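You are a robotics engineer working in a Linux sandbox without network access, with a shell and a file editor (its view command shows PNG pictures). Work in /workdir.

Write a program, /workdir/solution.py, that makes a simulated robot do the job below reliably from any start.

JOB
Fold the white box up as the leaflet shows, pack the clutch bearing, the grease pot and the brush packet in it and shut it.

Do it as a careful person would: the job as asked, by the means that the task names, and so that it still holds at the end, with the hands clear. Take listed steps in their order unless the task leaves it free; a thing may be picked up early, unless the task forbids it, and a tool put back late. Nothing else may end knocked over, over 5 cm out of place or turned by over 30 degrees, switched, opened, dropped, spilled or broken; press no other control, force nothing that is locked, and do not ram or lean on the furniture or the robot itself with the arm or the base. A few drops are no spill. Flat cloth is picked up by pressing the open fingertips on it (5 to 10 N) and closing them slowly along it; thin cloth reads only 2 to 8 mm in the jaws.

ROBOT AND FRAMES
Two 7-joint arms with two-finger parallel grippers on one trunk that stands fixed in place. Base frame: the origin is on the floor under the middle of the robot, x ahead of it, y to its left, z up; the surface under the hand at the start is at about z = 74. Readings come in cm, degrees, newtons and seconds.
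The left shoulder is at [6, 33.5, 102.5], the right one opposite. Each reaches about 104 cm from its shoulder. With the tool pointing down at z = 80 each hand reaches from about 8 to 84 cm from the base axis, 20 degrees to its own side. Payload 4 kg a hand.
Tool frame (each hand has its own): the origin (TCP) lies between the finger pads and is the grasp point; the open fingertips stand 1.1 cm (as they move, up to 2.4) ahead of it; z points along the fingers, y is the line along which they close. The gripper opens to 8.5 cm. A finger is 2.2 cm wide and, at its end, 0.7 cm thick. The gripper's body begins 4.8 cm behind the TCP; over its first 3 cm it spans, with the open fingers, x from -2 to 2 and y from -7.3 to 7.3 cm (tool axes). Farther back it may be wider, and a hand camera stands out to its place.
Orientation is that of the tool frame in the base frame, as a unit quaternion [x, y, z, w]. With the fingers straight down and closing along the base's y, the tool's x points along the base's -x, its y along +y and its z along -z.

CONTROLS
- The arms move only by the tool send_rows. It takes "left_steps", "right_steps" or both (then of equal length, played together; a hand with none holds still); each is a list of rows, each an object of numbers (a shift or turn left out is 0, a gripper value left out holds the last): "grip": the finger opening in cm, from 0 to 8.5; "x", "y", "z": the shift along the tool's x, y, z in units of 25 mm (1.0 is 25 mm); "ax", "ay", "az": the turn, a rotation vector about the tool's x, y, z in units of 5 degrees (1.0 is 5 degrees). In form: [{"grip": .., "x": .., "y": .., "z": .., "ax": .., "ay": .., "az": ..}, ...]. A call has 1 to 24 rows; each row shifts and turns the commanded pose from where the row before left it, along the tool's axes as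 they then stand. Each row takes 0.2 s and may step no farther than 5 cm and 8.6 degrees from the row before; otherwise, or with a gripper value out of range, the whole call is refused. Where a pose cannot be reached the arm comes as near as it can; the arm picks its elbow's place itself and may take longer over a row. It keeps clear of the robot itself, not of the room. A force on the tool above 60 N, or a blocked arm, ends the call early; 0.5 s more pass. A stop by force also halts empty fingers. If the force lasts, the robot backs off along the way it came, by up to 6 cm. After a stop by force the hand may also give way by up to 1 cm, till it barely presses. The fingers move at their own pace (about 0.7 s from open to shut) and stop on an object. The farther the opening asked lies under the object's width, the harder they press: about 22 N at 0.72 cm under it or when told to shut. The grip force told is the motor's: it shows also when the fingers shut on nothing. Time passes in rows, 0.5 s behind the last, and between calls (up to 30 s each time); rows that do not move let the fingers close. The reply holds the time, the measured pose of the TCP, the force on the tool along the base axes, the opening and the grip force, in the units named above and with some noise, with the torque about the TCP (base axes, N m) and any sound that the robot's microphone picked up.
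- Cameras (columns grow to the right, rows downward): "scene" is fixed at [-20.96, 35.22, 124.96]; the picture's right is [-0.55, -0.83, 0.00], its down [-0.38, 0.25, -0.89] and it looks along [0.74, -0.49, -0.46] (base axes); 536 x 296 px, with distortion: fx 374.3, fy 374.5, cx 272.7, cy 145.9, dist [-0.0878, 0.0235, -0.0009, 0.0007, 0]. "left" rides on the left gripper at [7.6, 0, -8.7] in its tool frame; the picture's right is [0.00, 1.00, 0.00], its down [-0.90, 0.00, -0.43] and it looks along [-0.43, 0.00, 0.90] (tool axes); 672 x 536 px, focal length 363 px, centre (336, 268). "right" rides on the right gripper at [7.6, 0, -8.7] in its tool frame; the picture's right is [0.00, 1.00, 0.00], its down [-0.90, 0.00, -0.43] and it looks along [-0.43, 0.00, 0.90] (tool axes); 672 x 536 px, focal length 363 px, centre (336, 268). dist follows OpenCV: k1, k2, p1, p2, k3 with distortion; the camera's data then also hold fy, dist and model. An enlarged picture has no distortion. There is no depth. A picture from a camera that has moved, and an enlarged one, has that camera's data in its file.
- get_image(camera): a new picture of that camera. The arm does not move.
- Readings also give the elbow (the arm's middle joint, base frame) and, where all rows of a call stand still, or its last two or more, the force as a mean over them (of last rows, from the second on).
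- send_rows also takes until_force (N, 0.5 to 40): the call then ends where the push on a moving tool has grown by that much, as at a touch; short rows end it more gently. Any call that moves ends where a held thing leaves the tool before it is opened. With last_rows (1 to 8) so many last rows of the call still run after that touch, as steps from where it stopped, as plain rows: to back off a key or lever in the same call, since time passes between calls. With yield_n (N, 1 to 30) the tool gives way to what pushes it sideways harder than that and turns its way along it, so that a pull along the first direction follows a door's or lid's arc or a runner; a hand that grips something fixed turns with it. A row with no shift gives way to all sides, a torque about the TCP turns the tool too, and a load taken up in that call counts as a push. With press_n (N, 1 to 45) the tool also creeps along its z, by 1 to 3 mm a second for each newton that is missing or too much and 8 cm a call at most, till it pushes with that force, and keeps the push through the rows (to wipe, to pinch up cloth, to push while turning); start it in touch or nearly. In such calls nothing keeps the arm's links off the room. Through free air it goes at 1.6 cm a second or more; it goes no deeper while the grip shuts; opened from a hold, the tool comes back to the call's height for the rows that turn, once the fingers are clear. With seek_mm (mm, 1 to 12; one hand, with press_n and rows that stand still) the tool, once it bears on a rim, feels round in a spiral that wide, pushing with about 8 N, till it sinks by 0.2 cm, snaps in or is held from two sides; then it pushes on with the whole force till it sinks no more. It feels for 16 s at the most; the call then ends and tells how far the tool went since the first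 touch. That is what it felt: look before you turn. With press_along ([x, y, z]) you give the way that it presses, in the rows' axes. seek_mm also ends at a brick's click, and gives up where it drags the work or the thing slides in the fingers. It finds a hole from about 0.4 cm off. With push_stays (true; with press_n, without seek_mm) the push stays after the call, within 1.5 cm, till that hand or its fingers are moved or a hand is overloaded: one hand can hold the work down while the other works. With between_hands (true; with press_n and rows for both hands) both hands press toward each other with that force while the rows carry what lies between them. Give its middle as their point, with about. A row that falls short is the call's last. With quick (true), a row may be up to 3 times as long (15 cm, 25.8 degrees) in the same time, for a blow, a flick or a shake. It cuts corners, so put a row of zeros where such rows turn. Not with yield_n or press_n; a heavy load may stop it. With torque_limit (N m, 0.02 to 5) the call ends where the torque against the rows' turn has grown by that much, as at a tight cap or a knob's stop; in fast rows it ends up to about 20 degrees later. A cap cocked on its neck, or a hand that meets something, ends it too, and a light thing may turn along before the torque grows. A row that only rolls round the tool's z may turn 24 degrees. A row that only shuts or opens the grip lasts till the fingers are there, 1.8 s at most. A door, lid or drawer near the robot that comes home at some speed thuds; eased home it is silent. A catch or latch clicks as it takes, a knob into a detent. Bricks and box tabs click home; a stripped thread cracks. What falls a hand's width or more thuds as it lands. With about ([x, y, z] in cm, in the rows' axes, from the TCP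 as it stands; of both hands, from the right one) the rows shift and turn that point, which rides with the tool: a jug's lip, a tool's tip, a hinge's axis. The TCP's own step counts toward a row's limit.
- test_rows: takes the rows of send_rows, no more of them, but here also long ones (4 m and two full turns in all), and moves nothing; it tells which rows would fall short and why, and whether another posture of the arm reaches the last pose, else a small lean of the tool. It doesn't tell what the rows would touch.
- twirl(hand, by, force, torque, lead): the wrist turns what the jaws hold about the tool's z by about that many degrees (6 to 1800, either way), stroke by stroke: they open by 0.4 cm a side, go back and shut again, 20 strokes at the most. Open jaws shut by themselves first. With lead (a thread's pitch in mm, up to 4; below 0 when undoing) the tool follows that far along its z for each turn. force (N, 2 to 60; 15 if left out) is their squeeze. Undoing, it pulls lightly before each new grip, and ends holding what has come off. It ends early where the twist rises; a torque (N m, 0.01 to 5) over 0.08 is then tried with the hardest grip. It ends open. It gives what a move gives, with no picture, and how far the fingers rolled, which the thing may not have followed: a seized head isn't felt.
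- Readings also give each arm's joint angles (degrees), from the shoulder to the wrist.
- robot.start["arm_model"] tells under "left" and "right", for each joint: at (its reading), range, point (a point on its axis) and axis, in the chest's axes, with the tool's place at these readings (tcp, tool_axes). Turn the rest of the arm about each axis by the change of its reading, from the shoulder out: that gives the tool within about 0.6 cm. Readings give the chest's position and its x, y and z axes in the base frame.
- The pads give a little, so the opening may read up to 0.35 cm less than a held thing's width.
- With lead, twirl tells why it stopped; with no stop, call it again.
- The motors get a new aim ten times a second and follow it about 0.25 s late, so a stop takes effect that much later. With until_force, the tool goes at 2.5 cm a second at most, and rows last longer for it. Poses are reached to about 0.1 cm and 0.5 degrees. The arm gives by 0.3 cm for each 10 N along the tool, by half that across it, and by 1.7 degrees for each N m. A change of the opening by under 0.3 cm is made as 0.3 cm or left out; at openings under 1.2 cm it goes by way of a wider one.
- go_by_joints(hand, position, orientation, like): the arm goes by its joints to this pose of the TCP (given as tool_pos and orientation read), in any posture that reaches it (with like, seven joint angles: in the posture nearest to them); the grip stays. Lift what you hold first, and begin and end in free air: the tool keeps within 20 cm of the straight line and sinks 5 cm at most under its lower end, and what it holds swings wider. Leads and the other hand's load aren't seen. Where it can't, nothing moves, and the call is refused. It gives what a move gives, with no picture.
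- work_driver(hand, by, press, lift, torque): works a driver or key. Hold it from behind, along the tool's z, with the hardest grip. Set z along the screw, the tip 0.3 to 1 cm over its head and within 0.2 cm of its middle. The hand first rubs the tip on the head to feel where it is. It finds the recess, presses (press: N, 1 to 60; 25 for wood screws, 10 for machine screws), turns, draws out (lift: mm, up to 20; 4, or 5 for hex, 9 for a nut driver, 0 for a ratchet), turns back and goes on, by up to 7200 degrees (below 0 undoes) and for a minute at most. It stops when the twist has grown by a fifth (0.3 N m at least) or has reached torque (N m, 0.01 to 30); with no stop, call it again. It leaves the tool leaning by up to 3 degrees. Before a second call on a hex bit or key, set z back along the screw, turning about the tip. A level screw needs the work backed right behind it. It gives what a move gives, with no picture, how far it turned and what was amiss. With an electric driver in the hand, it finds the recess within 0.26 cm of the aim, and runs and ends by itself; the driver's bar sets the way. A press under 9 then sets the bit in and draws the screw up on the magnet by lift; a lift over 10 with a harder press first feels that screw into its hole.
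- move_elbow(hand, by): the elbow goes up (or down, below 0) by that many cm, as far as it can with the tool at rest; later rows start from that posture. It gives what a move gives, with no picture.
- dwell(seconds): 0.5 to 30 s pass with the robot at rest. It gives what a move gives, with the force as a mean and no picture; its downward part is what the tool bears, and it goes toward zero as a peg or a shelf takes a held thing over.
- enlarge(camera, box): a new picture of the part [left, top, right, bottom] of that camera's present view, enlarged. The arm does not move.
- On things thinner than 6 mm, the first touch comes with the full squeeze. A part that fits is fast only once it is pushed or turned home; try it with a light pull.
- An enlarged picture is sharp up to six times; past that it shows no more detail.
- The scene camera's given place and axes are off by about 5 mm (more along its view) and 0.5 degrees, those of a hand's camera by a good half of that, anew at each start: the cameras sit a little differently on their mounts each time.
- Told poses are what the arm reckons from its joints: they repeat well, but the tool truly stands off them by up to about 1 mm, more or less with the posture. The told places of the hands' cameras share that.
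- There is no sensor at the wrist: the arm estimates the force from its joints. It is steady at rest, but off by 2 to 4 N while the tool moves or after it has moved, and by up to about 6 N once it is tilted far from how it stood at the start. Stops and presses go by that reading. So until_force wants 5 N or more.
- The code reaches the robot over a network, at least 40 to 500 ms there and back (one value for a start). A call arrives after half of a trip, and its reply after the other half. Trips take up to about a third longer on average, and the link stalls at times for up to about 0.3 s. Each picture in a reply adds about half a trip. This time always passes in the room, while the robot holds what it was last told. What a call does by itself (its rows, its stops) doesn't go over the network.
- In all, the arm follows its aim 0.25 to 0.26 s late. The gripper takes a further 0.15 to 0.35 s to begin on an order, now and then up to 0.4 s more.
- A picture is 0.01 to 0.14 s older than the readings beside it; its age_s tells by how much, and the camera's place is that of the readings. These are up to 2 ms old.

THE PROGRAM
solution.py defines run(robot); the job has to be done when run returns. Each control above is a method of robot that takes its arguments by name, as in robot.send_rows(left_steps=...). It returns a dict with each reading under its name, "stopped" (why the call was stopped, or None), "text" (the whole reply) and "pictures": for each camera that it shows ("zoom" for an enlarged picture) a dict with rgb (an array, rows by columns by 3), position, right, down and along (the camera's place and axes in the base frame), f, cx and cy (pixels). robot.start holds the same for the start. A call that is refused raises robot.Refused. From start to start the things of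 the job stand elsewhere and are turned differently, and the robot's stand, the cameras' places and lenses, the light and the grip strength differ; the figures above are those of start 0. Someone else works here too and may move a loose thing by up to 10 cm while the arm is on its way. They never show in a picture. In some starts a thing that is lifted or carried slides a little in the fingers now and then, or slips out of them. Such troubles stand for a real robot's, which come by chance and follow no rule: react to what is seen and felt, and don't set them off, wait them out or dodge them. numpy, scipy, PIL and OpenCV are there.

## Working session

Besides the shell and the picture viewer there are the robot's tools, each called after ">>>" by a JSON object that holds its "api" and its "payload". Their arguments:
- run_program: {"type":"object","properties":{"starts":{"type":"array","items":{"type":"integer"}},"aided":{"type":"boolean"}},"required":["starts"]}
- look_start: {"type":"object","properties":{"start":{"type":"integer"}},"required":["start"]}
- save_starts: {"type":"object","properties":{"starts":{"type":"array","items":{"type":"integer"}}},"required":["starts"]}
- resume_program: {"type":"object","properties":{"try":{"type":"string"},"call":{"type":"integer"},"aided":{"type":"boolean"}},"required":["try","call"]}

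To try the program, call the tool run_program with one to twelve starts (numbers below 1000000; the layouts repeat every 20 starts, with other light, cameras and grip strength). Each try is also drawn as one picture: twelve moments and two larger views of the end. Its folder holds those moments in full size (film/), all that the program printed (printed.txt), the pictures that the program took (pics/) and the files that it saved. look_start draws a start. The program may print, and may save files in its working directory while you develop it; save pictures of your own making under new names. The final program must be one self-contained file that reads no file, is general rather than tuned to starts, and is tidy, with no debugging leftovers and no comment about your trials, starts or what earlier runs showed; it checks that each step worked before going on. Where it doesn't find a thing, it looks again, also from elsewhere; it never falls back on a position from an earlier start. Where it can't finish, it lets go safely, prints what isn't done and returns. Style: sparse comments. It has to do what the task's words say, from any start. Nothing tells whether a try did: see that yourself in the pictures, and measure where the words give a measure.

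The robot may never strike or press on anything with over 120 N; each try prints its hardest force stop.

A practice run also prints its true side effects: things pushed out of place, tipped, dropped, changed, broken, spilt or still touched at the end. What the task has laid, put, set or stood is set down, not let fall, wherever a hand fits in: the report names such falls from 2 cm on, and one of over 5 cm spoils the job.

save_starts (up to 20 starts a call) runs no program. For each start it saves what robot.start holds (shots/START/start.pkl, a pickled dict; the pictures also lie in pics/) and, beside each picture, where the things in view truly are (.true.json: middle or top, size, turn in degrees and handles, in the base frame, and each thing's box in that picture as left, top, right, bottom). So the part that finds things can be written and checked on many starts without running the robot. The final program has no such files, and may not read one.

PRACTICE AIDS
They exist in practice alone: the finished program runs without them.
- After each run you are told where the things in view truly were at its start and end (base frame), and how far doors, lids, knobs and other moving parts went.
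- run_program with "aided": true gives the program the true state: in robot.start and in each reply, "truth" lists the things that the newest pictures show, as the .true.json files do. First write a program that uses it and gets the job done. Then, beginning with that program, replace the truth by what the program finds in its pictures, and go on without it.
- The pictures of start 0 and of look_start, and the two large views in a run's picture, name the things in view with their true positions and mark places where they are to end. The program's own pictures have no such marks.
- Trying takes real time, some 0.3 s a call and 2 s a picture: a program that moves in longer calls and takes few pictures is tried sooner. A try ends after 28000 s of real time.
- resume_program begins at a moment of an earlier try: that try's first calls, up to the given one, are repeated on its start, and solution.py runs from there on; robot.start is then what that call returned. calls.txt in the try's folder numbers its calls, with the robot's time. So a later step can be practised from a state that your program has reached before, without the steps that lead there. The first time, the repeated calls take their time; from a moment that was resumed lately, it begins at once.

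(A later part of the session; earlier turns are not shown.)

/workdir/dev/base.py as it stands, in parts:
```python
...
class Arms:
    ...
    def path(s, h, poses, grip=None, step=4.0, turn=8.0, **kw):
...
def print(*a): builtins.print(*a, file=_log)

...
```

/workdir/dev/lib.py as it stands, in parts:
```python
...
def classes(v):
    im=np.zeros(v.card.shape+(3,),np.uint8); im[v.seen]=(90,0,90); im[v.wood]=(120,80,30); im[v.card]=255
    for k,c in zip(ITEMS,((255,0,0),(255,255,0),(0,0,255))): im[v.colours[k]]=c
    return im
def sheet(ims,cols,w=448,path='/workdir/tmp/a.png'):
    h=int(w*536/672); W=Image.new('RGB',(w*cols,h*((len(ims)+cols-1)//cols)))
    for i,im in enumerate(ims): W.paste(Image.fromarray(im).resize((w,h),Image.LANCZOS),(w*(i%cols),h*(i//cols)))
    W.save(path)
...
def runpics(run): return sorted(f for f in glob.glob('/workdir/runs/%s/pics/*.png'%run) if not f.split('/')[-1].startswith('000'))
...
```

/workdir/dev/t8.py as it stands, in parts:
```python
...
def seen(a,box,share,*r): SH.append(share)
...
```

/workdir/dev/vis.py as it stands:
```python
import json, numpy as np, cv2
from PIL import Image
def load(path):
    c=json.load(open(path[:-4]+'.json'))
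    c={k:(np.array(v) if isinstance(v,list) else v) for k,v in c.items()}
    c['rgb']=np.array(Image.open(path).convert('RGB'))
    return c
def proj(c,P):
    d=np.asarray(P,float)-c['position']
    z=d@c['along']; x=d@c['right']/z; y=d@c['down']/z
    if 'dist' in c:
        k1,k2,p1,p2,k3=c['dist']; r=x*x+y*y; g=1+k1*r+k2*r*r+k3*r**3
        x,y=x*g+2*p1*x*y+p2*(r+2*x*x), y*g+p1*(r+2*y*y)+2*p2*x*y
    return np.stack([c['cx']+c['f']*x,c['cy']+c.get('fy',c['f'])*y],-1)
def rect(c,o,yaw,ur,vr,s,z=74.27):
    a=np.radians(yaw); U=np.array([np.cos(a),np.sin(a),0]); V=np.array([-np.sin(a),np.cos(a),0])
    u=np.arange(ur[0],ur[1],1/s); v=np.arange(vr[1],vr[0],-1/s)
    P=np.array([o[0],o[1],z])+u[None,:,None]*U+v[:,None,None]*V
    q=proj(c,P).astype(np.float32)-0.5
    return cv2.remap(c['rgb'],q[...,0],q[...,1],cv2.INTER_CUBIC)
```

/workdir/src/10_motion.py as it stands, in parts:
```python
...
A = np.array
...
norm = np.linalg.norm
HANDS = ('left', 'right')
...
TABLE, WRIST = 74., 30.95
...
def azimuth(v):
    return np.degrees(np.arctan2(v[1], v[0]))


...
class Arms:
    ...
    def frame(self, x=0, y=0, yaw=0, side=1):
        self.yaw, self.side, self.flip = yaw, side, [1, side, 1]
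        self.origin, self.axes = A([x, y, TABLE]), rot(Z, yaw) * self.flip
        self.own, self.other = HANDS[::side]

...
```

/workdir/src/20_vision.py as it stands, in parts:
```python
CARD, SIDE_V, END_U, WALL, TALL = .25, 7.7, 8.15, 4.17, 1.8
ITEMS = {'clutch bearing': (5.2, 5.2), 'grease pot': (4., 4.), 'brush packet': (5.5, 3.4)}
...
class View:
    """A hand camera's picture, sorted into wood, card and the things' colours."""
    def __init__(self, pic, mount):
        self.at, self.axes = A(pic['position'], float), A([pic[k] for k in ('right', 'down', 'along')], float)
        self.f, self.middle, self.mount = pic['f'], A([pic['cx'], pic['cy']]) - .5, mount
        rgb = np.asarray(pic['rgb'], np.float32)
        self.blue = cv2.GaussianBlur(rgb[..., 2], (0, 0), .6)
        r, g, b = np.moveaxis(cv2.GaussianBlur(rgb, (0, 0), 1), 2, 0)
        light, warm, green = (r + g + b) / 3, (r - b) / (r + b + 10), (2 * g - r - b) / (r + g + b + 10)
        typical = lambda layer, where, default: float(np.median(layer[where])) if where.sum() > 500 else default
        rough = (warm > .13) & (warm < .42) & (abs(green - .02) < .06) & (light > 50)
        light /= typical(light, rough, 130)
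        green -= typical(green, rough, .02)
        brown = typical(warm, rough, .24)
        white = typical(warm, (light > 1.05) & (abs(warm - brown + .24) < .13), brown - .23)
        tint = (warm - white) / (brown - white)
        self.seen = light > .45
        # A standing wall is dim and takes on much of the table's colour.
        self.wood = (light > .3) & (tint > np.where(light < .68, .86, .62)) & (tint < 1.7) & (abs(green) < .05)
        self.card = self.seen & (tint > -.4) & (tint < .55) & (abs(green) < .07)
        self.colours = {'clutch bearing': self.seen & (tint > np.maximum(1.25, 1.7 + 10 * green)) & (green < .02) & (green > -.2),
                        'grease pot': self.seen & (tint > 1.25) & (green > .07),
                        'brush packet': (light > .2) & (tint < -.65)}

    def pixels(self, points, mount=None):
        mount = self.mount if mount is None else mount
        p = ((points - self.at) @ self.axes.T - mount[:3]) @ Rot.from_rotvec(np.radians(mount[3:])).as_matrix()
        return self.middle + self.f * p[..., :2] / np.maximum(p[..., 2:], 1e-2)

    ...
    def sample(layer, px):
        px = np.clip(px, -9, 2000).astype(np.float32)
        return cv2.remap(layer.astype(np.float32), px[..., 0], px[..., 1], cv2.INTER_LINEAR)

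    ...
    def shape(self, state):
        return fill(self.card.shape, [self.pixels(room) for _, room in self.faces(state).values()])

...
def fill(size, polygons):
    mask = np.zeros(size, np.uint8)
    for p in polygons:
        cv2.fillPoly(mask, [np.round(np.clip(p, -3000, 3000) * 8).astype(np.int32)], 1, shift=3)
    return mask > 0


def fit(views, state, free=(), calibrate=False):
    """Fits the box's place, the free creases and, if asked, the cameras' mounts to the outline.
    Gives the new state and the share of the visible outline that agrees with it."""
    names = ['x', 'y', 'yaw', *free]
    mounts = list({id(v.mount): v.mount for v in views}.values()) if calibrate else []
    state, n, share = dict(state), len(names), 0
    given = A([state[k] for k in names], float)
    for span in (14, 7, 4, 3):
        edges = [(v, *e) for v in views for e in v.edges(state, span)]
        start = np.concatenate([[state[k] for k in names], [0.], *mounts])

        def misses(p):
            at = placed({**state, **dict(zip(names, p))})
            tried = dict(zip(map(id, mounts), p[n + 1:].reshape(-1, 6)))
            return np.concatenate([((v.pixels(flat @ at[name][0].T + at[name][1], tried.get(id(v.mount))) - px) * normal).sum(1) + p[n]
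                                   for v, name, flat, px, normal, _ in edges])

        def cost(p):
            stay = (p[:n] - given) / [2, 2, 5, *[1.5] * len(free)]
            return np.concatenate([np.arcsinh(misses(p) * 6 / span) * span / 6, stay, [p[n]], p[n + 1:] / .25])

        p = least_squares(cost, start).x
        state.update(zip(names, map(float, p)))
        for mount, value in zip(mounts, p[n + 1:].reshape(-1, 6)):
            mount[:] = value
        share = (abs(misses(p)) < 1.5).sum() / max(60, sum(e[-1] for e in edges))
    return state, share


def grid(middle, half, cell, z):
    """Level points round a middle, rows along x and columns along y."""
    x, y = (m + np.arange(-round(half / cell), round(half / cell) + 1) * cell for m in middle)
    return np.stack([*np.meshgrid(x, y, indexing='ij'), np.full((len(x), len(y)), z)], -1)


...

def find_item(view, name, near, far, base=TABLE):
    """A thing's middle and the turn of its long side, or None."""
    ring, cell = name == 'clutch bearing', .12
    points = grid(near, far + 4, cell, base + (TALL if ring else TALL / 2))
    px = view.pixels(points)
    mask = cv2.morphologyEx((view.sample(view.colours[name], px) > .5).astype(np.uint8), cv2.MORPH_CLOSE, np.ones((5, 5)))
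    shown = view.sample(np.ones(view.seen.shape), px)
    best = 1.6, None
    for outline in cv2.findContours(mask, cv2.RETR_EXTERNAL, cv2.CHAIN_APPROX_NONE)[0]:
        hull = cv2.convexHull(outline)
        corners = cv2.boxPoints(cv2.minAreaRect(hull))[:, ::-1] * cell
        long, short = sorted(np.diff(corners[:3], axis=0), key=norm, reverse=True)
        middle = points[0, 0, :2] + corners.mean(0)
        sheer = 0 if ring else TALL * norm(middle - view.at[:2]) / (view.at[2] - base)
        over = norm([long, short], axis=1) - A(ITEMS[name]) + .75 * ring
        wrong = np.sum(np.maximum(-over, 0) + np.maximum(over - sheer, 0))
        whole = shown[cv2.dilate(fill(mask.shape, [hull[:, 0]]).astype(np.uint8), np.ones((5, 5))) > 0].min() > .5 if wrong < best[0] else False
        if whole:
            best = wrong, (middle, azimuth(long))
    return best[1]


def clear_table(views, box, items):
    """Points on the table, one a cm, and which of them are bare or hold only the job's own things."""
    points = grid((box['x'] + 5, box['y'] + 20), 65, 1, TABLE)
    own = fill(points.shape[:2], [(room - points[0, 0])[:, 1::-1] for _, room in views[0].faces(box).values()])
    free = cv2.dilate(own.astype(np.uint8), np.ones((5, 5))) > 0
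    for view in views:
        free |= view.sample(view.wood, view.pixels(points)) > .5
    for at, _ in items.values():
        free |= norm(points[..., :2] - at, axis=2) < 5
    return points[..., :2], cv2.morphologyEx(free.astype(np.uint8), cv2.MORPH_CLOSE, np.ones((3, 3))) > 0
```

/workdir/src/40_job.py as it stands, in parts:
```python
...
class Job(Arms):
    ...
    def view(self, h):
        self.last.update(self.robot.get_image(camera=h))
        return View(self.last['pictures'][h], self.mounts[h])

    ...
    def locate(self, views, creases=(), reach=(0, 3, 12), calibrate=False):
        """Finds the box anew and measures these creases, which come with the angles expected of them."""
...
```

```bash
cd /workdir && for s in 1225 916 102; do echo == $s; ls runs/055_start$s; cat runs/055_start$s/printed.txt; ls runs/055_start$s/pics | grep png | tr '\n' ' '; done; df -h . | tail -1; cat dev/sum.sh dev/log.sh dev/t6.py dev/lib.py
```

```text
== 1225
calls.txt
film
film.png
pics
printed.txt
solution.py
Trying to make room: a pose is out of reach.
Trying to make room: a pose is out of reach.
Trying to make room: a pose is out of reach.
Trying to make room: a pose is out of reach.
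Trying to make room: a pose is out of reach.
Trying to make room: a pose is out of reach.
Not done: make room, and what follows it.
000_left.png 000_right.png 000_scene.png 001_left.png 002_right.png 008_left.png 009_right.png 013_left.png 025_left.png == 916
calls.txt
film
film.png
pics
printed.txt
solution.py
Trying to find the box and the things: not all three things are to be seen.
Trying to stand a side up: the right side did not stay up.
Trying to stand a side up: the right side did not stay up.
Trying to stand a side up: the right side did not stay up.
Trying to raise the front wall: the front wall did not come up.
Trying to raise the front wall: the front wall did not come up.
Trying to raise the front wall: the front wall did not come up.
Trying to raise the front wall: the front wall did not come up.
Trying to raise the front wall: the front wall did not come up.
Trying to raise the front wall: the front wall did not come up.
Not done: raise the front wall, and what follows it.
000_left.png 000_right.png 000_scene.png 001_left.png 002_right.png 008_left.png 009_right.png 012_left.png 013_right.png 018_left.png 019_right.png 023_left.png 036_left.png 048_left.png 061_right.png 070_right.png 077_left.png 091_left.png 100_right.png 114_right.png 122_left.png 123_right.png 130_right.png 144_right.png 152_left.png 153_right.png 160_right.png 173_right.png 180_left.png 181_right.png 188_right.png 201_right.png 203_right.png 218_left.png 229_right.png 236_right.png 243_right.png 251_left.png 252_right.png 258_right.png 266_right.png 273_left.png 275_right.png 281_right.png 289_right.png 296_left.png 297_right.png 303_right.png 311_right.png 318_left.png 319_right.png 326_right.png 333_right.png 341_left.png 342_right.png 348_right.png 356_right.png == 102
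calls.txt
film
film.png
pics
printed.txt
solution.py
Trying to shut the lid: the lid did not stay flush with its wings inside.
Trying to shut the lid: the lid did not stay flush with its wings inside.
Trying to shut the lid: the lid did not stay flush with its wings inside.
Trying to shut the lid: the lid did not stay flush with its wings inside.
The box is folded, packed and shut.
000_left.png 000_right.png 000_scene.png 001_left.png 002_right.png 008_left.png 009_right.png 013_left.png 026_left.png 039_left.png 052_right.png 062_right.png 070_right.png 085_right.png 095_left.png 109_left.png 111_left.png 128_right.png 140_left.png 146_left.png 155_left.png 157_left.png 174_left.png 184_right.png 191_right.png 203_right.png 212_left.png 224_left.png 232_left.png 245_left.png 254_right.png 258_left.png 269_left.png 273_left.png 284_left.png 287_left.png 299_left.png 336_left.png 337_right.png 341_left.png 342_right.png 353_left.png 354_right.png 358_left.png 359_right.png 370_left.png 371_right.png 375_left.png 376_right.png 387_left.png 388_right.png 392_left.png 393_right.png 404_left.png 405_right.png /dev/vda        252G  2.0G   80G   3% /
#!/bin/bash
n=$(ls /workdir/runs | sort -n | tail -1 | cut -d_ -f1)
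for d in /workdir/runs/${1:-$n}_*; do echo "## $d"; grep -h "TROUBLE\|END\|note#\|refused\| lid [0-9]*/\|reopen" $d/log.txt | grep -v "stops so far\|head pan" | sed -E 's/ +/ /g' | cut -c1-140 | head -14; done
#!/bin/bash
n=$(ls /workdir/runs | sort -n | tail -1 | cut -d_ -f1)
for d in /workdir/runs/${1:-$n}_*; do echo "#### $d"; cat $d/log.txt; done
# picture + classes for run:call pairs
from lib import *
ims=[];cl=[]
for arg in sys.argv[1:]:
    run,n=arg.split(':'); S=sees(run); byn=S[0][2]; f=byn[int(n)]
    d=min(S,key=lambda s:abs(s[0]-int(n)))[1]; h='left' if 'left' in f else 'right'
    p=load(f); v=View(p,d['mounts'][h]); ims.append(p['rgb']); cl.append(classes(v))
sheet(ims+cl,len(ims),400)
import sys,json,glob,time,pickle
sys.path.insert(0,'/workdir/dev')
from vis import load
from PIL import Image, ImageDraw
exec(open('/workdir/src/10_motion.py').read()+open('/workdir/src/20_vision.py').read())
np.set_printoptions(precision=2, suppress=True, linewidth=200)
def overlay(v,rgb,state,span=4):
    im=np.ascontiguousarray(rgb.copy())
    for _,room in v.faces(state).values(): cv2.polylines(im,[np.round(v.pixels(room).clip(-3000,3000)*8).astype(np.int32)],True,(0,160,255),1,cv2.LINE_AA,3)
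    for name,flat,px,n,_ in v.edges(state,span):
        for p in px: cv2.circle(im,tuple(np.round(p).astype(int)),1,(255,0,0),-1)
    return im
def classes(v):
    im=np.zeros(v.card.shape+(3,),np.uint8); im[v.seen]=(90,0,90); im[v.wood]=(120,80,30); im[v.card]=255
    for k,c in zip(ITEMS,((255,0,0),(255,255,0),(0,0,255))): im[v.colours[k]]=c
    return im
def sheet(ims,cols,w=448,path='/workdir/tmp/a.png'):
    h=int(w*536/672); W=Image.new('RGB',(w*cols,h*((len(ims)+cols-1)//cols)))
    for i,im in enumerate(ims): W.paste(Image.fromarray(im).resize((w,h),Image.LANCZOS),(w*(i%cols),h*(i//cols)))
    W.save(path)
def dbg(*a): print(*a)
def runpics(run): return sorted(f for f in glob.glob('/workdir/runs/%s/pics/*.png'%run) if not f.split('/')[-1].startswith('000'))
TN = {'front': 'front wall', 'rim': 'wall top', 'inner': 'inner wall', 'back': 'back wall', 'flap': 'lid flap', 'left wing': 'left lid wing', 'right wing': 'right lid wing'}
def truestate(T, base=None):
    s=dict(base or {}); b=T['white box']; s.update(x=b['centre'][0],y=b['centre'][1],yaw=b['yaw']+90)
    for n in PANELS:
        if TN.get(n,n) in T and 'now' in T[TN.get(n,n)]: s[n]=T[TN.get(n,n)]['now']
    return s
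def sees(run):
    """(n, pickle, picture path) for each look of a run"""
    calls=[l.split() for l in open('/workdir/runs/%s/calls.txt'%run)]
    shots=[int(c[0]) for c in calls if 'get_image' in c]
    pics=runpics(run); byn=dict(zip(shots[::-1],pics[::-1]))
    return [(int(f[-7:-4]),pickle.load(open(f,'rb')),byn) for f in sorted(glob.glob('/workdir/runs/%s/see*.pkl'%run))]
def finetruth(T):
    s=truestate(T); names={TN.get(n,n):n for n in PANELS}
    flat={'lid':(20,0),'lid flap':(29.3,0),'back wall':(10.25,0),'front wall':(-10.27,0),'wall top':(-12.72,0),'inner wall':(-15.2,0),'white box':(0,0),'left lid wing':(20,8.93),'right lid wing':(20,-8.93),'left side':(0,9.78),'right side':(0,-9.78)}
    P=[(flat[n],T[n]['centre'][:2]) for n in flat if n in T and abs(T[n].get('now',0))<1 and abs(T.get('front wall' if flat[n][0]<0 else 'back wall',{}).get('now',0))<1]
    if len(P)>3:
        a,b=A([p for p,_ in P]),A([q for _,q in P]); a0,b0=a-a.mean(0),b-b.mean(0)
        yaw=np.degrees(np.arctan2((a0[:,0]*b0[:,1]-a0[:,1]*b0[:,0]).sum(),(a0*b0).sum())); o=b.mean(0)-rot(Z,yaw)[:2,:2]@a.mean(0)
        s.update(x=o[0],y=o[1],yaw=yaw)
    return s
def mountfit(views,states):
    m=views[0].mount
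    for span in (14,7,4,3):
        E=[(v,placed(s),e) for v,s in zip(views,states) for e in v.edges(s,span)]
        f=lambda p: np.concatenate([((v.pixels(e[1]@at[e[0]][0].T+at[e[0]][1],p[:6])-e[2])*e[3]).sum(1)+p[6] for v,at,e in E]+[p*.1])
        p=least_squares(f,[*m,0],loss='soft_l1',f_scale=1).x; m[:]=p[:6]
    return p,np.median(abs(f(p)))
```

```bash
cd /workdir && cut -c1-220 runs/055_start1225/calls.txt | sed -n 20,60p; python3 - <<'E'
import sys; sys.path.insert(0,'dev')
from lib import *
ims=[np.array(Image.open('runs/055_start916/pics/%s.png'%n).convert('RGB')) for n in '001_left 002_right 008_left 009_right 012_left 013_right 018_left 019_right'.split()]
sheet(ims,4,400)
E
```

```text
20 42.1 s get_image
21 43.8 s send_rows
22 46.7 s send_rows
23 48.0 s send_rows
24 49.1 s send_rows
25 50.1 s send_rows
26 52.8 s send_rows
27 54.1 s send_rows
28 55.5 s send_rows
29 58.0 s send_rows
30 59.4 s send_rows
31 60.4 s send_rows
32 61.3 s send_rows
33 62.1 s send_rows
34 63.0 s send_rows
35 64.3 s send_rows
36 65.7 s send_rows
37 68.6 s send_rows
38 69.5 s send_rows
39 70.3 s send_rows
40 71.2 s send_rows
41 72.5 s send_rows
42 73.9 s send_rows
43 74.8 s send_rows
44 75.6 s send_rows
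45 76.5 s send_rows
46 77.3 s send_rows
47 78.7 s send_rows
48 80.2 s send_rows
49 81.1 s send_rows
50 81.9 s send_rows
51 82.8 s send_rows
52 83.6 s send_rows
53 85.0 s send_rows
54 86.3 s send_rows
55 87.2 s send_rows
56 88.0 s send_rows
57 88.9 s send_rows
58 89.8 s send_rows
59 91.1 s send_rows
60 92.5 s send_rows
```

View /workdir/runs/055_start1225/film.png

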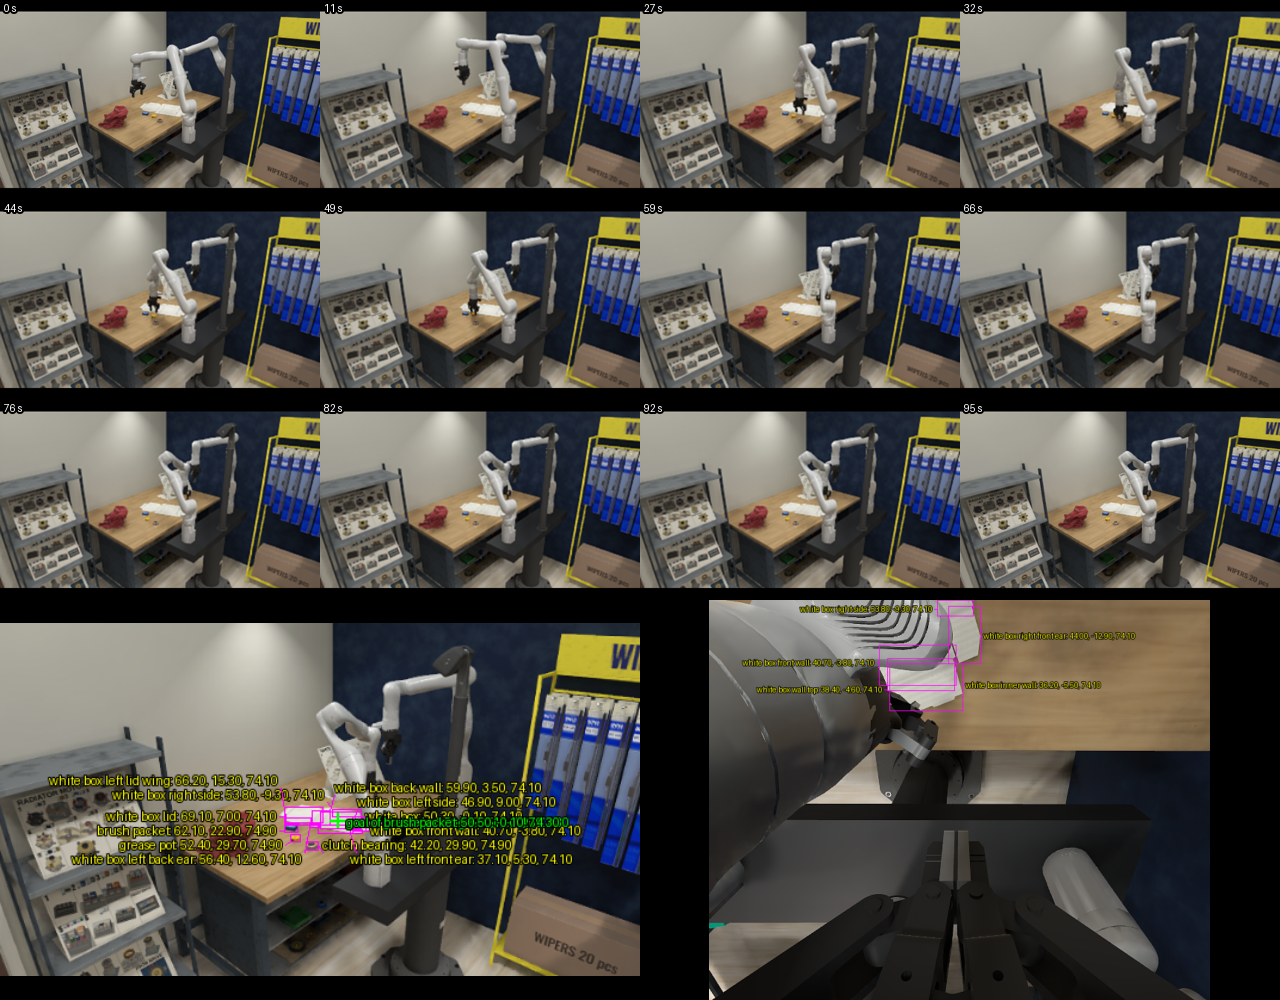

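View /workdir/tmp/a.png

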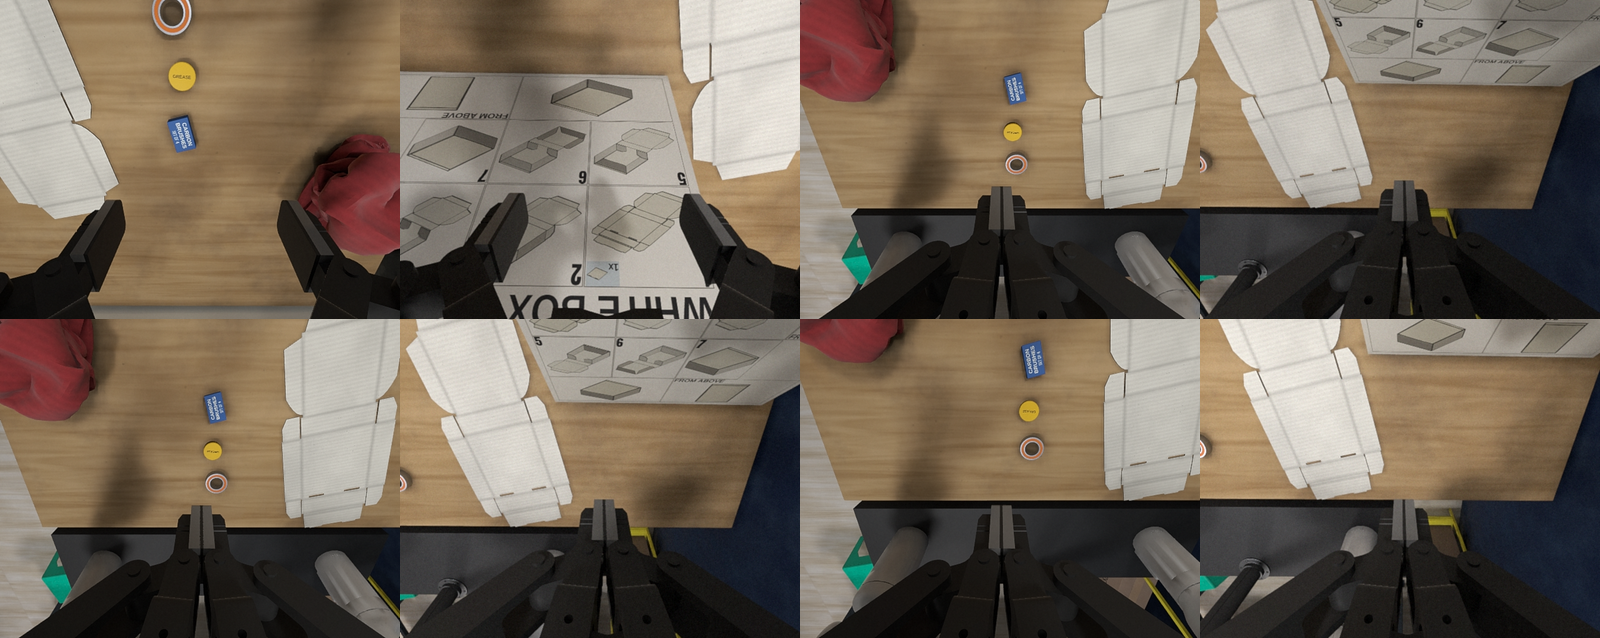

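```bash
cd /workdir/dev && cat > t9.py <<'E'
# replay a survey from pictures: run n1 n2 n3 n4
from lib import *
exec(open('/workdir/src/30_ways.py').read()+''.join(l for l in open('/workdir/src/40_job.py') if not l.rstrip().endswith('#D')))
def survey(run, names):
    j=Job.__new__(Job); j.mounts={h:np.zeros(6) for h in HANDS}; j.items={}; j.frame()
    pics=[load('/workdir/runs/%s/pics/%s.png'%(run,n)) for n in names]
    views=[View(p,j.mounts[n.split('_')[1]]) for p,n in zip(pics,names)]
    x,y=np.mean([v.at for v in views[:2]],0)[:2]
    j.box=dict(x=x+7.6-6,y=y-6,yaw=0)
    j.locate(views,reach=[26],calibrate=True)
    print(run,j.box,j.mounts)
    for n,v in zip(names[::-1],views[::-1]):
        print('  ',n,{k:find_item(v,k,v.at[:2],40) for k in ITEMS})
    return j,views,pics
if __name__=='__main__':
    ims=[]
    for run,names in (('055_start1225','001_left 002_right 008_left 009_right'),('055_start916','001_left 002_right 008_left 009_right'),('055_start916','012_left 013_right 018_left 019_right')):
        j,views,pics=survey(run,names.split())
        ims+=[classes(v) for v in views]
    sheet(ims,4,400)
E
python3 t9.py
```

```text
055_start1225 {'x': 50.33075291829348, 'y': -0.06468326281574108, 'yaw': 20.744744378042125} {'left': array([ 0.17, -0.67, -0.38,  0.28, -0.09,  0.02]), 'right': array([-0.02, -0.14, -0.27,  0.21,  0.04,  0.16])}
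   009_right {'clutch bearing': None, 'grease pot': (array([52.19, 21.78]), np.float32(90.0)), 'brush packet': (array([ 21.19, -45.1 ]), np.float32(28.88658))}
   008_left {'clutch bearing': (array([42.47, 24.38]), np.float32(45.000023)), 'grease pot': (array([52.13, 21.5 ]), np.float32(90.0)), 'brush packet': (array([62.06, 22.9 ]), np.float32(19.983105))}
   002_right {'clutch bearing': None, 'grease pot': (array([52.31, 21.87]), np.float32(63.434948)), 'brush packet': (array([62.2 , 23.16]), np.float32(19.653822))}
   001_left {'clutch bearing': None, 'grease pot': (array([52.29, 21.45]), np.float32(90.0)), 'brush packet': (array([62.18, 22.92]), np.float32(19.983067))}
055_start916 {'x': 37.046056048381395, 'y': -25.907901153148554, 'yaw': 12.209417654185184} {'left': array([-0.07, -0.32, -0.  ,  0.02, -0.  , -0.11]), 'right': array([-0.28,  0.13,  0.14,  0.04, -0.21, -0.12])}
   009_right {'clutch bearing': None, 'grease pot': None, 'brush packet': None}
   008_left {'clutch bearing': None, 'grease pot': (array([40.46,  2.67]), np.float32(0.0)), 'brush packet': (array([49.64,  2.4 ]), np.float32(14.826506))}
   002_right {'clutch bearing': None, 'grease pot': None, 'brush packet': None}
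   001_left {'clutch bearing': None, 'grease pot': (array([40.69,  2.69]), np.float32(134.99995)), 'brush packet': (array([49.83,  2.39]), np.float32(14.036253))}
055_start916 {'x': 36.91539013447818, 'y': -26.110263851531, 'yaw': 12.133508089944014} {'left': array([ 0.06, -0.24,  0.09,  0.02,  0.07, -0.04]), 'right': array([-0.05,  0.13,  0.14, -0.08, -0.21, -0.1 ])}
   019_right {'clutch bearing': None, 'grease pot': None, 'brush packet': None}
   018_left {'clutch bearing': (array([32.66,  1.41]), np.float32(90.0)), 'grease pot': (array([40.4 ,  2.55]), np.float32(90.0)), 'brush packet': (array([49.61,  2.2 ]), np.float32(14.534435))}
   013_right {'clutch bearing': None, 'grease pot': None, 'brush packet': None}
   012_left {'clutch bearing': None, 'grease pot': (array([40.4 ,  2.48]), np.float32(0.0)), 'brush packet': (array([49.55,  2.21]), np.float32(13.495759))}
```

View /workdir/tmp/a.png

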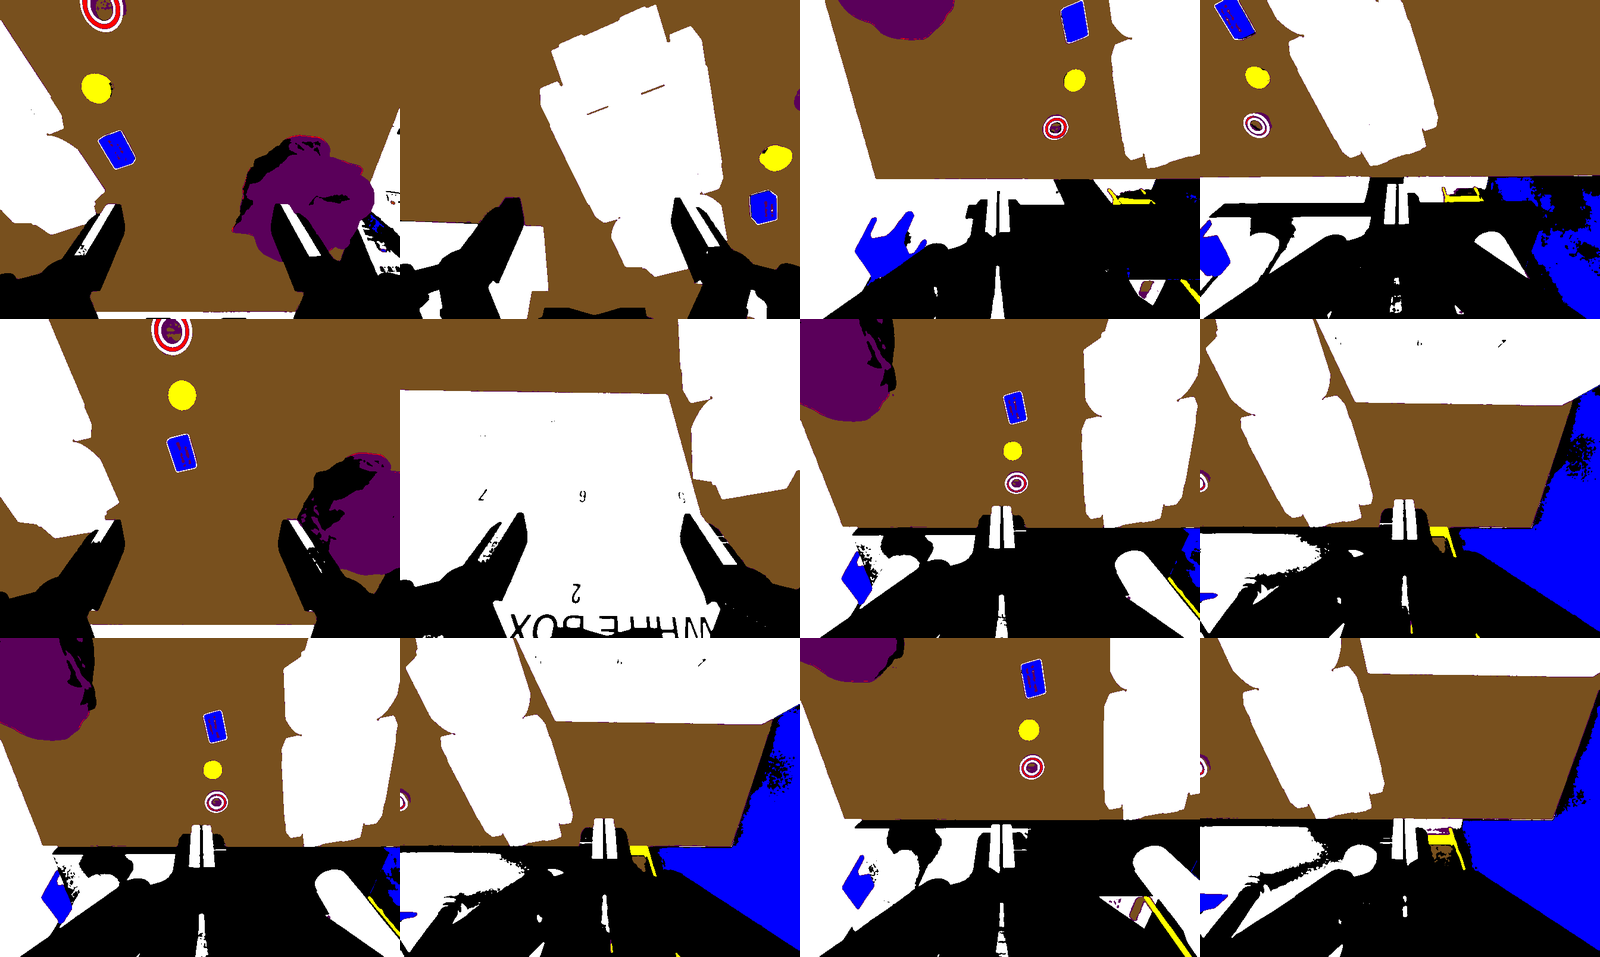

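```bash
cd /workdir/dev && cat t8.py; ls ../shots | wc -l; cat > t10.py <<'E'
from t9 import *
import io,contextlib,os
for run in sorted(os.listdir('/workdir/runs')):
    P=runpics(run)
    if len(P)<4: continue
    names=[p.split('/')[-1][:-4] for p in P[:4]]
    with contextlib.redirect_stdout(io.StringIO()): j,views,pics=survey(run,names)
    pts=grid((45,0),40,.25,TABLE)
    wood=sum(v.sample(v.wood,v.pixels(pts))>.5 for v in views)>0
    rows=wood.sum(1)>80
    print(run,'x0 %.1f y0 %.1f yaw %.0f'%(j.box['x'],j.box['y'],j.box['yaw']),'edge %.1f'%pts[rows.argmax(),0,0],'diff %.1f'%(j.box['x']-pts[rows.argmax(),0,0]), [pts[wood[:,c].argmax(),0,0] for c in (40,100,160,220,280)])
E
python3 t10.py
```

```text
from lib import *
exec(open('/workdir/src/30_ways.py').read()); exec(open('/workdir/src/40_job.py').read())
SH=[]
def seen(a,box,share,*r): SH.append(share)
for d in sorted(glob.glob('/workdir/shots/*'),key=lambda d:int(d.split('/')[-1])):
    if int(d.split('/')[-1])<100: continue
    s=pickle.load(open(d+'/start.pkl','rb')); T={}
    for f in glob.glob(d+'/pics/*.true.json'):
        t=json.load(open(f)); t=t if isinstance(t,list) else [x for v in t.values() if isinstance(v,list) for x in v if isinstance(x,dict)]
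        T.update({x['name']:x for x in t})
    j=Job.__new__(Job); j.side=1; V=[View(s['pictures'][h],np.zeros(6)) for h in HANDS]
    x,y=np.mean([s[h+'_tool_pos'] for h in HANDS],0)[:2]; j.box=dict(x=x-6,y=y-6,yaw=0)
    try: j.locate(V,reach=[26],calibrate=True)
    except Trouble as e: print(d,e); continue
    b=T['white box']; e=A([j.box['x']-b['centre'][0],j.box['y']-b['centre'][1],j.box['yaw']-b['yaw']-90]); it=[]
    for n in ITEMS:
        f=[find_item(v,n,v.at[:2],40) for v in V]
        it.append('/'.join('%.1f'%norm(x[0]-T[n]['centre'][:2]) if x else '-' for x in f))
    print(d.split('/')[-1],e,'%.2f'%SH[-1],*it)
40
055_start1018 x0 40.5 y0 -6.1 yaw -9 edge 18.8 diff 21.7 [np.float64(18.75), np.float64(71.0), np.float64(18.75), np.float64(18.5), np.float64(18.75)]
055_start102 x0 50.9 y0 1.7 yaw -13 edge 28.8 diff 22.1 [np.float64(29.0), np.float64(29.0), np.float64(28.75), np.float64(28.75), np.float64(29.0)]
055_start1121 x0 43.5 y0 -15.5 yaw 4 edge 23.8 diff 19.7 [np.float64(23.75), np.float64(23.5), np.float64(23.75), np.float64(24.0), np.float64(24.0)]
055_start1225 x0 50.3 y0 -0.1 yaw 21 edge 28.8 diff 21.6 [np.float64(29.0), np.float64(29.0), np.float64(28.75), np.float64(28.75), np.float64(29.0)]
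055_start203 x0 39.8 y0 -20.8 yaw 12 edge 18.5 diff 21.3 [np.float64(18.75), np.float64(18.5), np.float64(18.5), np.float64(18.5), np.float64(18.5)]
055_start304 x0 43.9 y0 -13.9 yaw -3 edge 23.8 diff 20.2 [np.float64(24.0), np.float64(23.75), np.float64(24.0), np.float64(24.25), np.float64(24.25)]
055_start406 x0 47.4 y0 -25.3 yaw 7 edge 23.8 diff 23.7 [np.float64(23.75), np.float64(23.5), np.float64(23.75), np.float64(24.75), np.float64(24.25)]
055_start508 x0 42.1 y0 -10.0 yaw 31 edge 18.5 diff 23.6 [np.float64(18.5), np.float64(19.0), np.float64(18.75), np.float64(18.75), np.float64(18.75)]
055_start610 x0 36.8 y0 -16.1 yaw 25 edge 18.5 diff 18.3 [np.float64(19.25), np.float64(18.5), np.float64(18.5), np.float64(19.0), np.float64(18.75)]
055_start712 x0 50.3 y0 -3.7 yaw -18 edge 28.8 diff 21.6 [np.float64(28.75), np.float64(28.75), np.float64(29.0), np.float64(28.75), np.float64(29.0)]
055_start814 x0 46.1 y0 0.1 yaw -2 edge 23.5 diff 22.6 [np.float64(23.75), np.float64(27.0), np.float64(24.0), np.float64(24.0), np.float64(24.0)]
055_start916 x0 37.0 y0 -25.9 yaw 12 edge 18.5 diff 18.5 [np.float64(18.75), np.float64(18.75), np.float64(18.5), np.float64(18.5), np.float64(18.75)]
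```

```bash
cd /workdir/dev && cat > t11.py <<'E'
from t9 import *
import io,contextlib,os
# crops of the bearing in the survey views, with the tint layer
ims=[];cl=[]
for run,name in (('055_start916','008_left'),('055_start916','012_left'),('055_start1225','009_right'),('055_start1225','008_left')):
    p=load('/workdir/runs/%s/pics/%s.png'%(run,name)); v=View(p,np.zeros(6))
    at=(32.66,1.41) if '916' in run else (42.47,24.38)
    c=v.pixels(A([*at,TABLE+1.8])).round().astype(int)
    s=np.s_[c[1]-32:c[1]+32,c[0]-40:c[0]+40]
    ims.append(np.ascontiguousarray(p['rgb'][s])); cl.append(np.ascontiguousarray(classes(v)[s]))
sheet(ims+cl,4,300)
E
python3 t11.py
```

```text
(no output)
```

View /workdir/tmp/a.png

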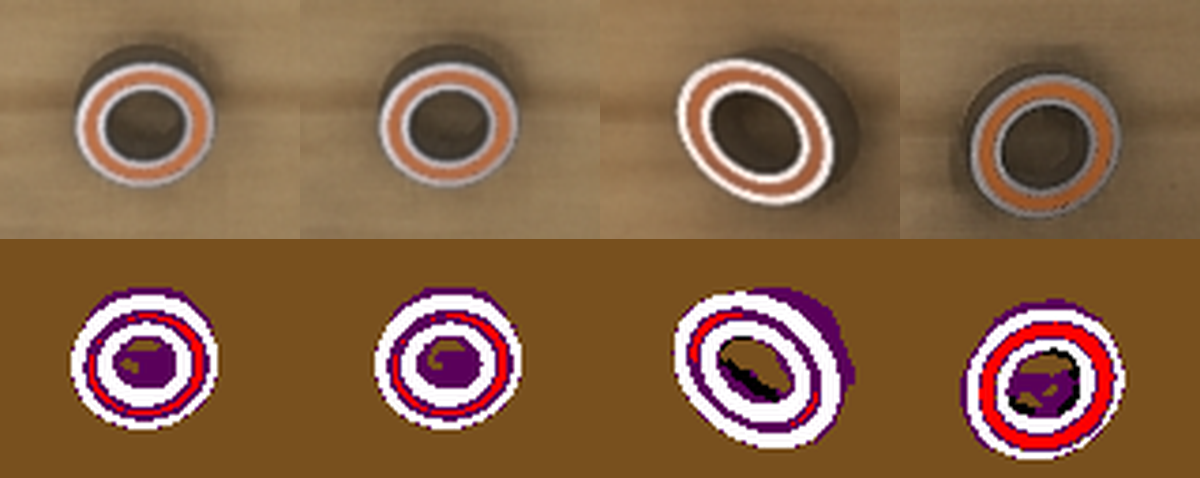

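```bash
cd /workdir && cp -r src dev/src_055 && python3 - <<'E'
import re
p='src/20_vision.py'; s=open(p).read()
s=s.replace("np.maximum(1.25, 1.7 + 10 * green)","np.maximum(.75, 1.7 + 18 * green)")
a=s.index('def find_item'); b=s.index('def clear_table')
s=s[:a]+'''def find_item(view, box, name, near, far):
    """The middle and the turn of the long side of a thing that lies on the table or in the box, or None."""
    ring, cell = name == 'clutch bearing', .12
    points = grid(near, far + 4, cell, TABLE + (TALL if ring else TALL / 2))
    px = view.pixels(points)
    mask, ground, shown = (view.sample(layer, px) > .5 for layer in (view.colours[name], view.wood | view.shape(box), np.ones(view.seen.shape)))
    mask = cv2.morphologyEx(mask.astype(np.uint8), cv2.MORPH_CLOSE, np.ones((5, 5)))
    best = 1.6, None
    for outline in cv2.findContours(mask, cv2.RETR_EXTERNAL, cv2.CHAIN_APPROX_NONE)[0]:
        hull = cv2.convexHull(outline)
        corners = cv2.boxPoints(cv2.minAreaRect(hull))[:, ::-1] * cell
        long, short = sorted(np.diff(corners[:3], axis=0), key=norm, reverse=True)
        middle = points[0, 0, :2] + corners.mean(0)
        sheer = 0 if ring else TALL * norm(middle - view.at[:2]) / (view.at[2] - TABLE)
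        over = norm([long, short], axis=1) - A(ITEMS[name]) + .7 * ring
        wrong = np.sum(np.maximum(-over, 0) + np.maximum(over - sheer, 0))
        if wrong < best[0]:
            thing, margin, around = (grown(fill(mask.shape, [hull[:, 0]]), by) for by in (2, 8, 16))
            if shown[thing].all() and ground[around & ~margin].mean() > .5:
                best = wrong, (middle, azimuth(long))
    return best[1]


'''+s[b:]
s=s.replace('''def fit(views''','''def grown(mask, by):
    return cv2.dilate(mask.astype(np.uint8), np.ones((2 * by + 1,) * 2)) > 0


def fit(views''')
s=s.replace("free = cv2.dilate(own.astype(np.uint8), np.ones((5, 5))) > 0","free = grown(own, 2)")
open(p,'w').write(s)
E
cd dev && sed -i 's/find_item(v,n,v.at/find_item(v,j.box,n,v.at/' t8.py && sed -i 's/find_item(v,k,v.at/find_item(v,j.box,k,v.at/' t9.py && cat > t12.py <<'E'
from t9 import *
import io,contextlib,os
for run in sorted(os.listdir('/workdir/runs')):
    P=runpics(run)
    if len(P)<4: continue
    names=[p.split('/')[-1][:-4] for p in P[:4]]
    with contextlib.redirect_stdout(io.StringIO()): j,views,pics=survey(run,names)
    print(run)
    for k in ITEMS: print('   ',k[:6],*[(lambda f: '%5.1f,%5.1f'%tuple(f[0]) if f else '     -     ')(find_item(v,j.box,k,v.at[:2],40)) for v in views],sep=' | ')
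E
(python3 t12.py > ../tmp/t12.txt 2>&1 &) ; python3 t8.py; sleep 20; cat ../tmp/t12.txt
```

```text
9100 [0.24 0.1  0.09] 0.99 -/- -/- 0.3/-
9201 [-0.07 -0.22  0.34] 0.96 0.1/0.2 0.3/0.1 0.3/0.1
9302 [0.16 0.21 0.54] 1.00 -/- -/0.6 -/0.4
9403 [-0.   -0.07  0.04] 0.91 0.3/- 0.2/- 0.3/-
9504 [ 0.14  0.1  -0.3 ] 0.96 -/- 0.3/- 0.2/-
9605 [ 0.25 -0.02 -0.35] 0.94 0.2/- 0.4/- 0.4/0.4
9706 [ 0.13 -0.22  0.41] 0.93 -/- 0.5/- 0.3/-
9807 [ 0.07 -0.03 -0.18] 0.95 -/- 0.4/- 0.1/-
9908 [ 0.22  0.14 -0.08] 0.89 -/- 0.1/- 0.2/-
10009 [-0.08  0.06  0.17] 0.95 -/- 0.1/- 0.0/0.2
20110 [0.36 0.03 0.16] 0.95 0.4/- 0.4/- 0.4/-
30211 [-0.12  0.11  0.14] 0.96 -/- 0.1/- 0.1/-
40312 [0.23 0.06 0.73] 0.93 0.2/- 0.3/- 0.3/0.4
50413 [ 0.19  0.05 -0.16] 1.00 -/- 0.3/0.3 0.4/-
60514 [ 0.17 -0.09  0.31] 0.99 0.2/0.3 0.3/0.3 0.3/0.2
70615 [0.03 0.24 0.22] 0.92 0.3/- 0.3/- 0.2/-
80716 [ 0.17  0.02 -0.07] 0.93 0.4/- 0.5/- 0.4/0.3
90817 [-0.16 -0.13 -0.1 ] 0.85 -/0.3 0.4/0.2 0.2/0.1
100918 [ 0.11 -0.05  0.43] 0.95 -/- 0.3/- 0.1/-
999999 [0.28 0.29 0.08] 0.85 -/- 0.4/0.5 0.4/0.5
055_start1018
    | clutch |      -      |      -      |  33.7, 16.2 |  33.7, 16.2
    | grease |  40.6, 14.5 |      -      |  40.7, 14.6 |  40.7, 15.3
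    | brush  |  50.0, 16.5 |      -      |  49.9, 16.6 |  50.0, 16.8
055_start102
    | clutch |      -      |  42.1, 23.7 |  42.1, 23.7 |  42.1, 23.8
    | grease |  51.1, 19.5 |  51.2, 20.1 |  50.9, 19.6 |  51.1, 20.3
    | brush  |  62.0, 19.4 |  62.0, 19.6 |      -      |      -     
055_start1121
    | clutch |  37.5,  4.9 |      -      |  37.6,  4.8 |  37.6,  4.8
    | grease |  46.1,  7.4 |      -      |  46.1,  7.4 |  46.1,  7.7
    | brush  |  55.9,  3.1 |  55.9,  3.3 |  55.8,  3.1 |  55.8,  3.2
055_start1225
    | clutch |      -      |      -      |  42.4, 24.4 |  42.5, 24.4
    | grease |  52.3, 21.5 |  52.3, 21.9 |  52.1, 21.5 |  52.2, 21.8
    | brush  |  62.2, 22.9 |  62.2, 23.2 |  62.1, 22.9 |      -     
055_start203
    | clutch |      -      |      -      |  32.6,  4.5 |  32.6,  4.5
    | grease |  43.3,  2.0 |      -      |  43.2,  1.9 |  43.3,  2.5
    | brush  |  50.6,  1.3 |      -      |  50.6,  1.3 |      -     
055_start304
    | clutch |      -      |      -      |  38.2,  7.1 |  38.2,  7.1
    | grease |  45.6,  6.3 |      -      |  45.4,  6.4 |  45.4,  6.8
    | brush  |  53.6,  9.6 |      -      |  53.5,  9.6 |  53.6,  9.8
055_start406
    | clutch |      -      |      -      |  37.9, -0.3 |      -     
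    | grease |  47.3, -2.3 |      -      |  47.1, -2.3 |  47.3, -2.0
    | brush  |  56.2,  2.3 |      -      |  56.1,  2.3 |      -     
055_start508
    | clutch |      -      |  33.3, 11.0 |  33.3, 11.1 |  33.3, 11.1
    | grease |  41.3, 14.4 |  41.3, 14.9 |  41.2, 14.4 |  41.2, 14.8
    | brush  |  48.2, 13.5 |  48.2, 13.6 |  48.1, 13.5 |  48.1, 13.5
055_start610
    | clutch |  33.6,  8.7 |      -      |  33.7,  8.7 |  33.7,  8.7
    | grease |  40.6,  5.9 |      -      |  40.5,  6.0 |  40.5,  6.4
    | brush  |  47.4,  7.7 |      -      |  47.2,  7.7 |  47.3,  7.8
055_start712
    | clutch |  42.9, 15.3 |  42.9, 15.2 |  42.9, 15.2 |  42.9, 15.2
    | grease |  50.8, 15.8 |  50.9, 16.3 |  50.7, 15.7 |  50.8, 16.2
    | brush  |  58.1, 12.6 |  58.1, 12.8 |  58.0, 12.6 |  58.1, 12.7
055_start814
    | clutch |  38.2, 23.7 |      -      |  38.1, 23.7 |  38.1, 23.6
    | grease |  46.6, 22.2 |      -      |  46.3, 22.0 |  46.5, 22.7
    | brush  |  57.2, 21.8 |      -      |  57.1, 21.7 |      -     
055_start916
    | clutch |      -      |      -      |  32.8,  1.6 |      -     
    | grease |  40.7,  2.7 |      -      |  40.5,  2.7 |      -     
    | brush  |  49.8,  2.4 |      -      |  49.6,  2.4 |      -     
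```

```bash
cd /workdir/dev && cat > t13.py <<'E'
from lib import *
from multiprocessing import Pool
import os
old={}; exec(open('src_055/10_motion.py').read()+open('src_055/20_vision.py').read(),old)
def one(f):
    p=load(f); v=View(p,np.zeros(6)); o=old['View'](p,np.zeros(6)); v.shape=lambda b: v.card; out=[]
    for k in ITEMS:
        a=old['find_item'](o,k,v.at[:2],20); b=find_item(v,None,k,v.at[:2],20)
        if bool(a)!=bool(b) or (a and norm(a[0]-b[0])>.15): out.append((f[14:],k,a and a[0],b and b[0],v.at))
        elif a: out.append(None)
    return out
if __name__=='__main__':
    F=[f for r in os.listdir('/workdir/runs') for f in runpics(r) if 'left' in f]
    R=sum(Pool(6).map(one,F),[])
    print(len(F),len(R))
    for r in R:
        if r: print(*r)
E
nproc; python3 t13.py
```

```text
2
271 487
055_start508/pics/038_left.png brush packet [49.89 20.42] None [33.21  3.68 92.1 ]
055_start508/pics/162_left.png brush packet [15.07  2.27] None [37.33  2.93 98.91]
055_start916/pics/008_left.png clutch bearing None [33.02  1.53] [ 55.46   5.43 121.01]
055_start916/pics/012_left.png clutch bearing None [33.02  1.52] [ 55.46   5.42 121.01]
055_start916/pics/023_left.png clutch bearing [32.69  2.33] [32.68  2.13] [38.57 -4.69 92.37]
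055_start712/pics/165_left.png brush packet [ 26.35 -14.33] None [45.07  7.27 98.08]
055_start712/pics/173_left.png brush packet [ 25.51 -14.21] None [43.09  7.09 98.82]
055_start610/pics/008_left.png clutch bearing None [33.71  8.75] [ 54.47   9.35 121.04]
055_start610/pics/052_left.png clutch bearing [35.1  19.32] None [40.26 -1.56 92.37]
055_start610/pics/052_left.png brush packet [46.86 19.2 ] None [40.26 -1.56 92.37]
055_start1121/pics/026_left.png grease pot [46.41 19.87] None [37.47 -2.56 92.08]
055_start1121/pics/162_left.png clutch bearing [37.28 19.65] [37.09 19.75] [ 48.73  22.21 103.66]
055_start1121/pics/211_left.png clutch bearing [37.97 19.95] [37.57 19.92] [59.41  5.88 99.02]
055_start1121/pics/223_left.png clutch bearing [38.04 19.84] [37.87 19.93] [59.49  5.86 98.84]
055_start1225/pics/025_left.png clutch bearing [41.7  30.43] None [52.54 14.53 92.44]
```

```bash
cd /workdir/dev && cat > t11.py <<'E'
from t9 import *
ims=[];cl=[]
for run,name,at in (('055_start916','023_left',(32.7,2.2)),('055_start1121','162_left',(37.2,19.7)),('055_start1121','211_left',(37.7,19.9)),('055_start610','052_left',(35.1,19.3))):
    p=load('/workdir/runs/%s/pics/%s.png'%(run,name)); v=View(p,np.zeros(6))
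    c=v.pixels(A([*at,TABLE+1.8])).round().astype(int).clip([100,80],[572,456])
    s=np.s_[c[1]-80:c[1]+80,c[0]-100:c[0]+100]
    ims.append(np.ascontiguousarray(p['rgb'][s])); cl.append(np.ascontiguousarray(classes(v)[s]))
sheet(ims+cl,4,300)
E
python3 t11.py
```

```text
(no output)
```

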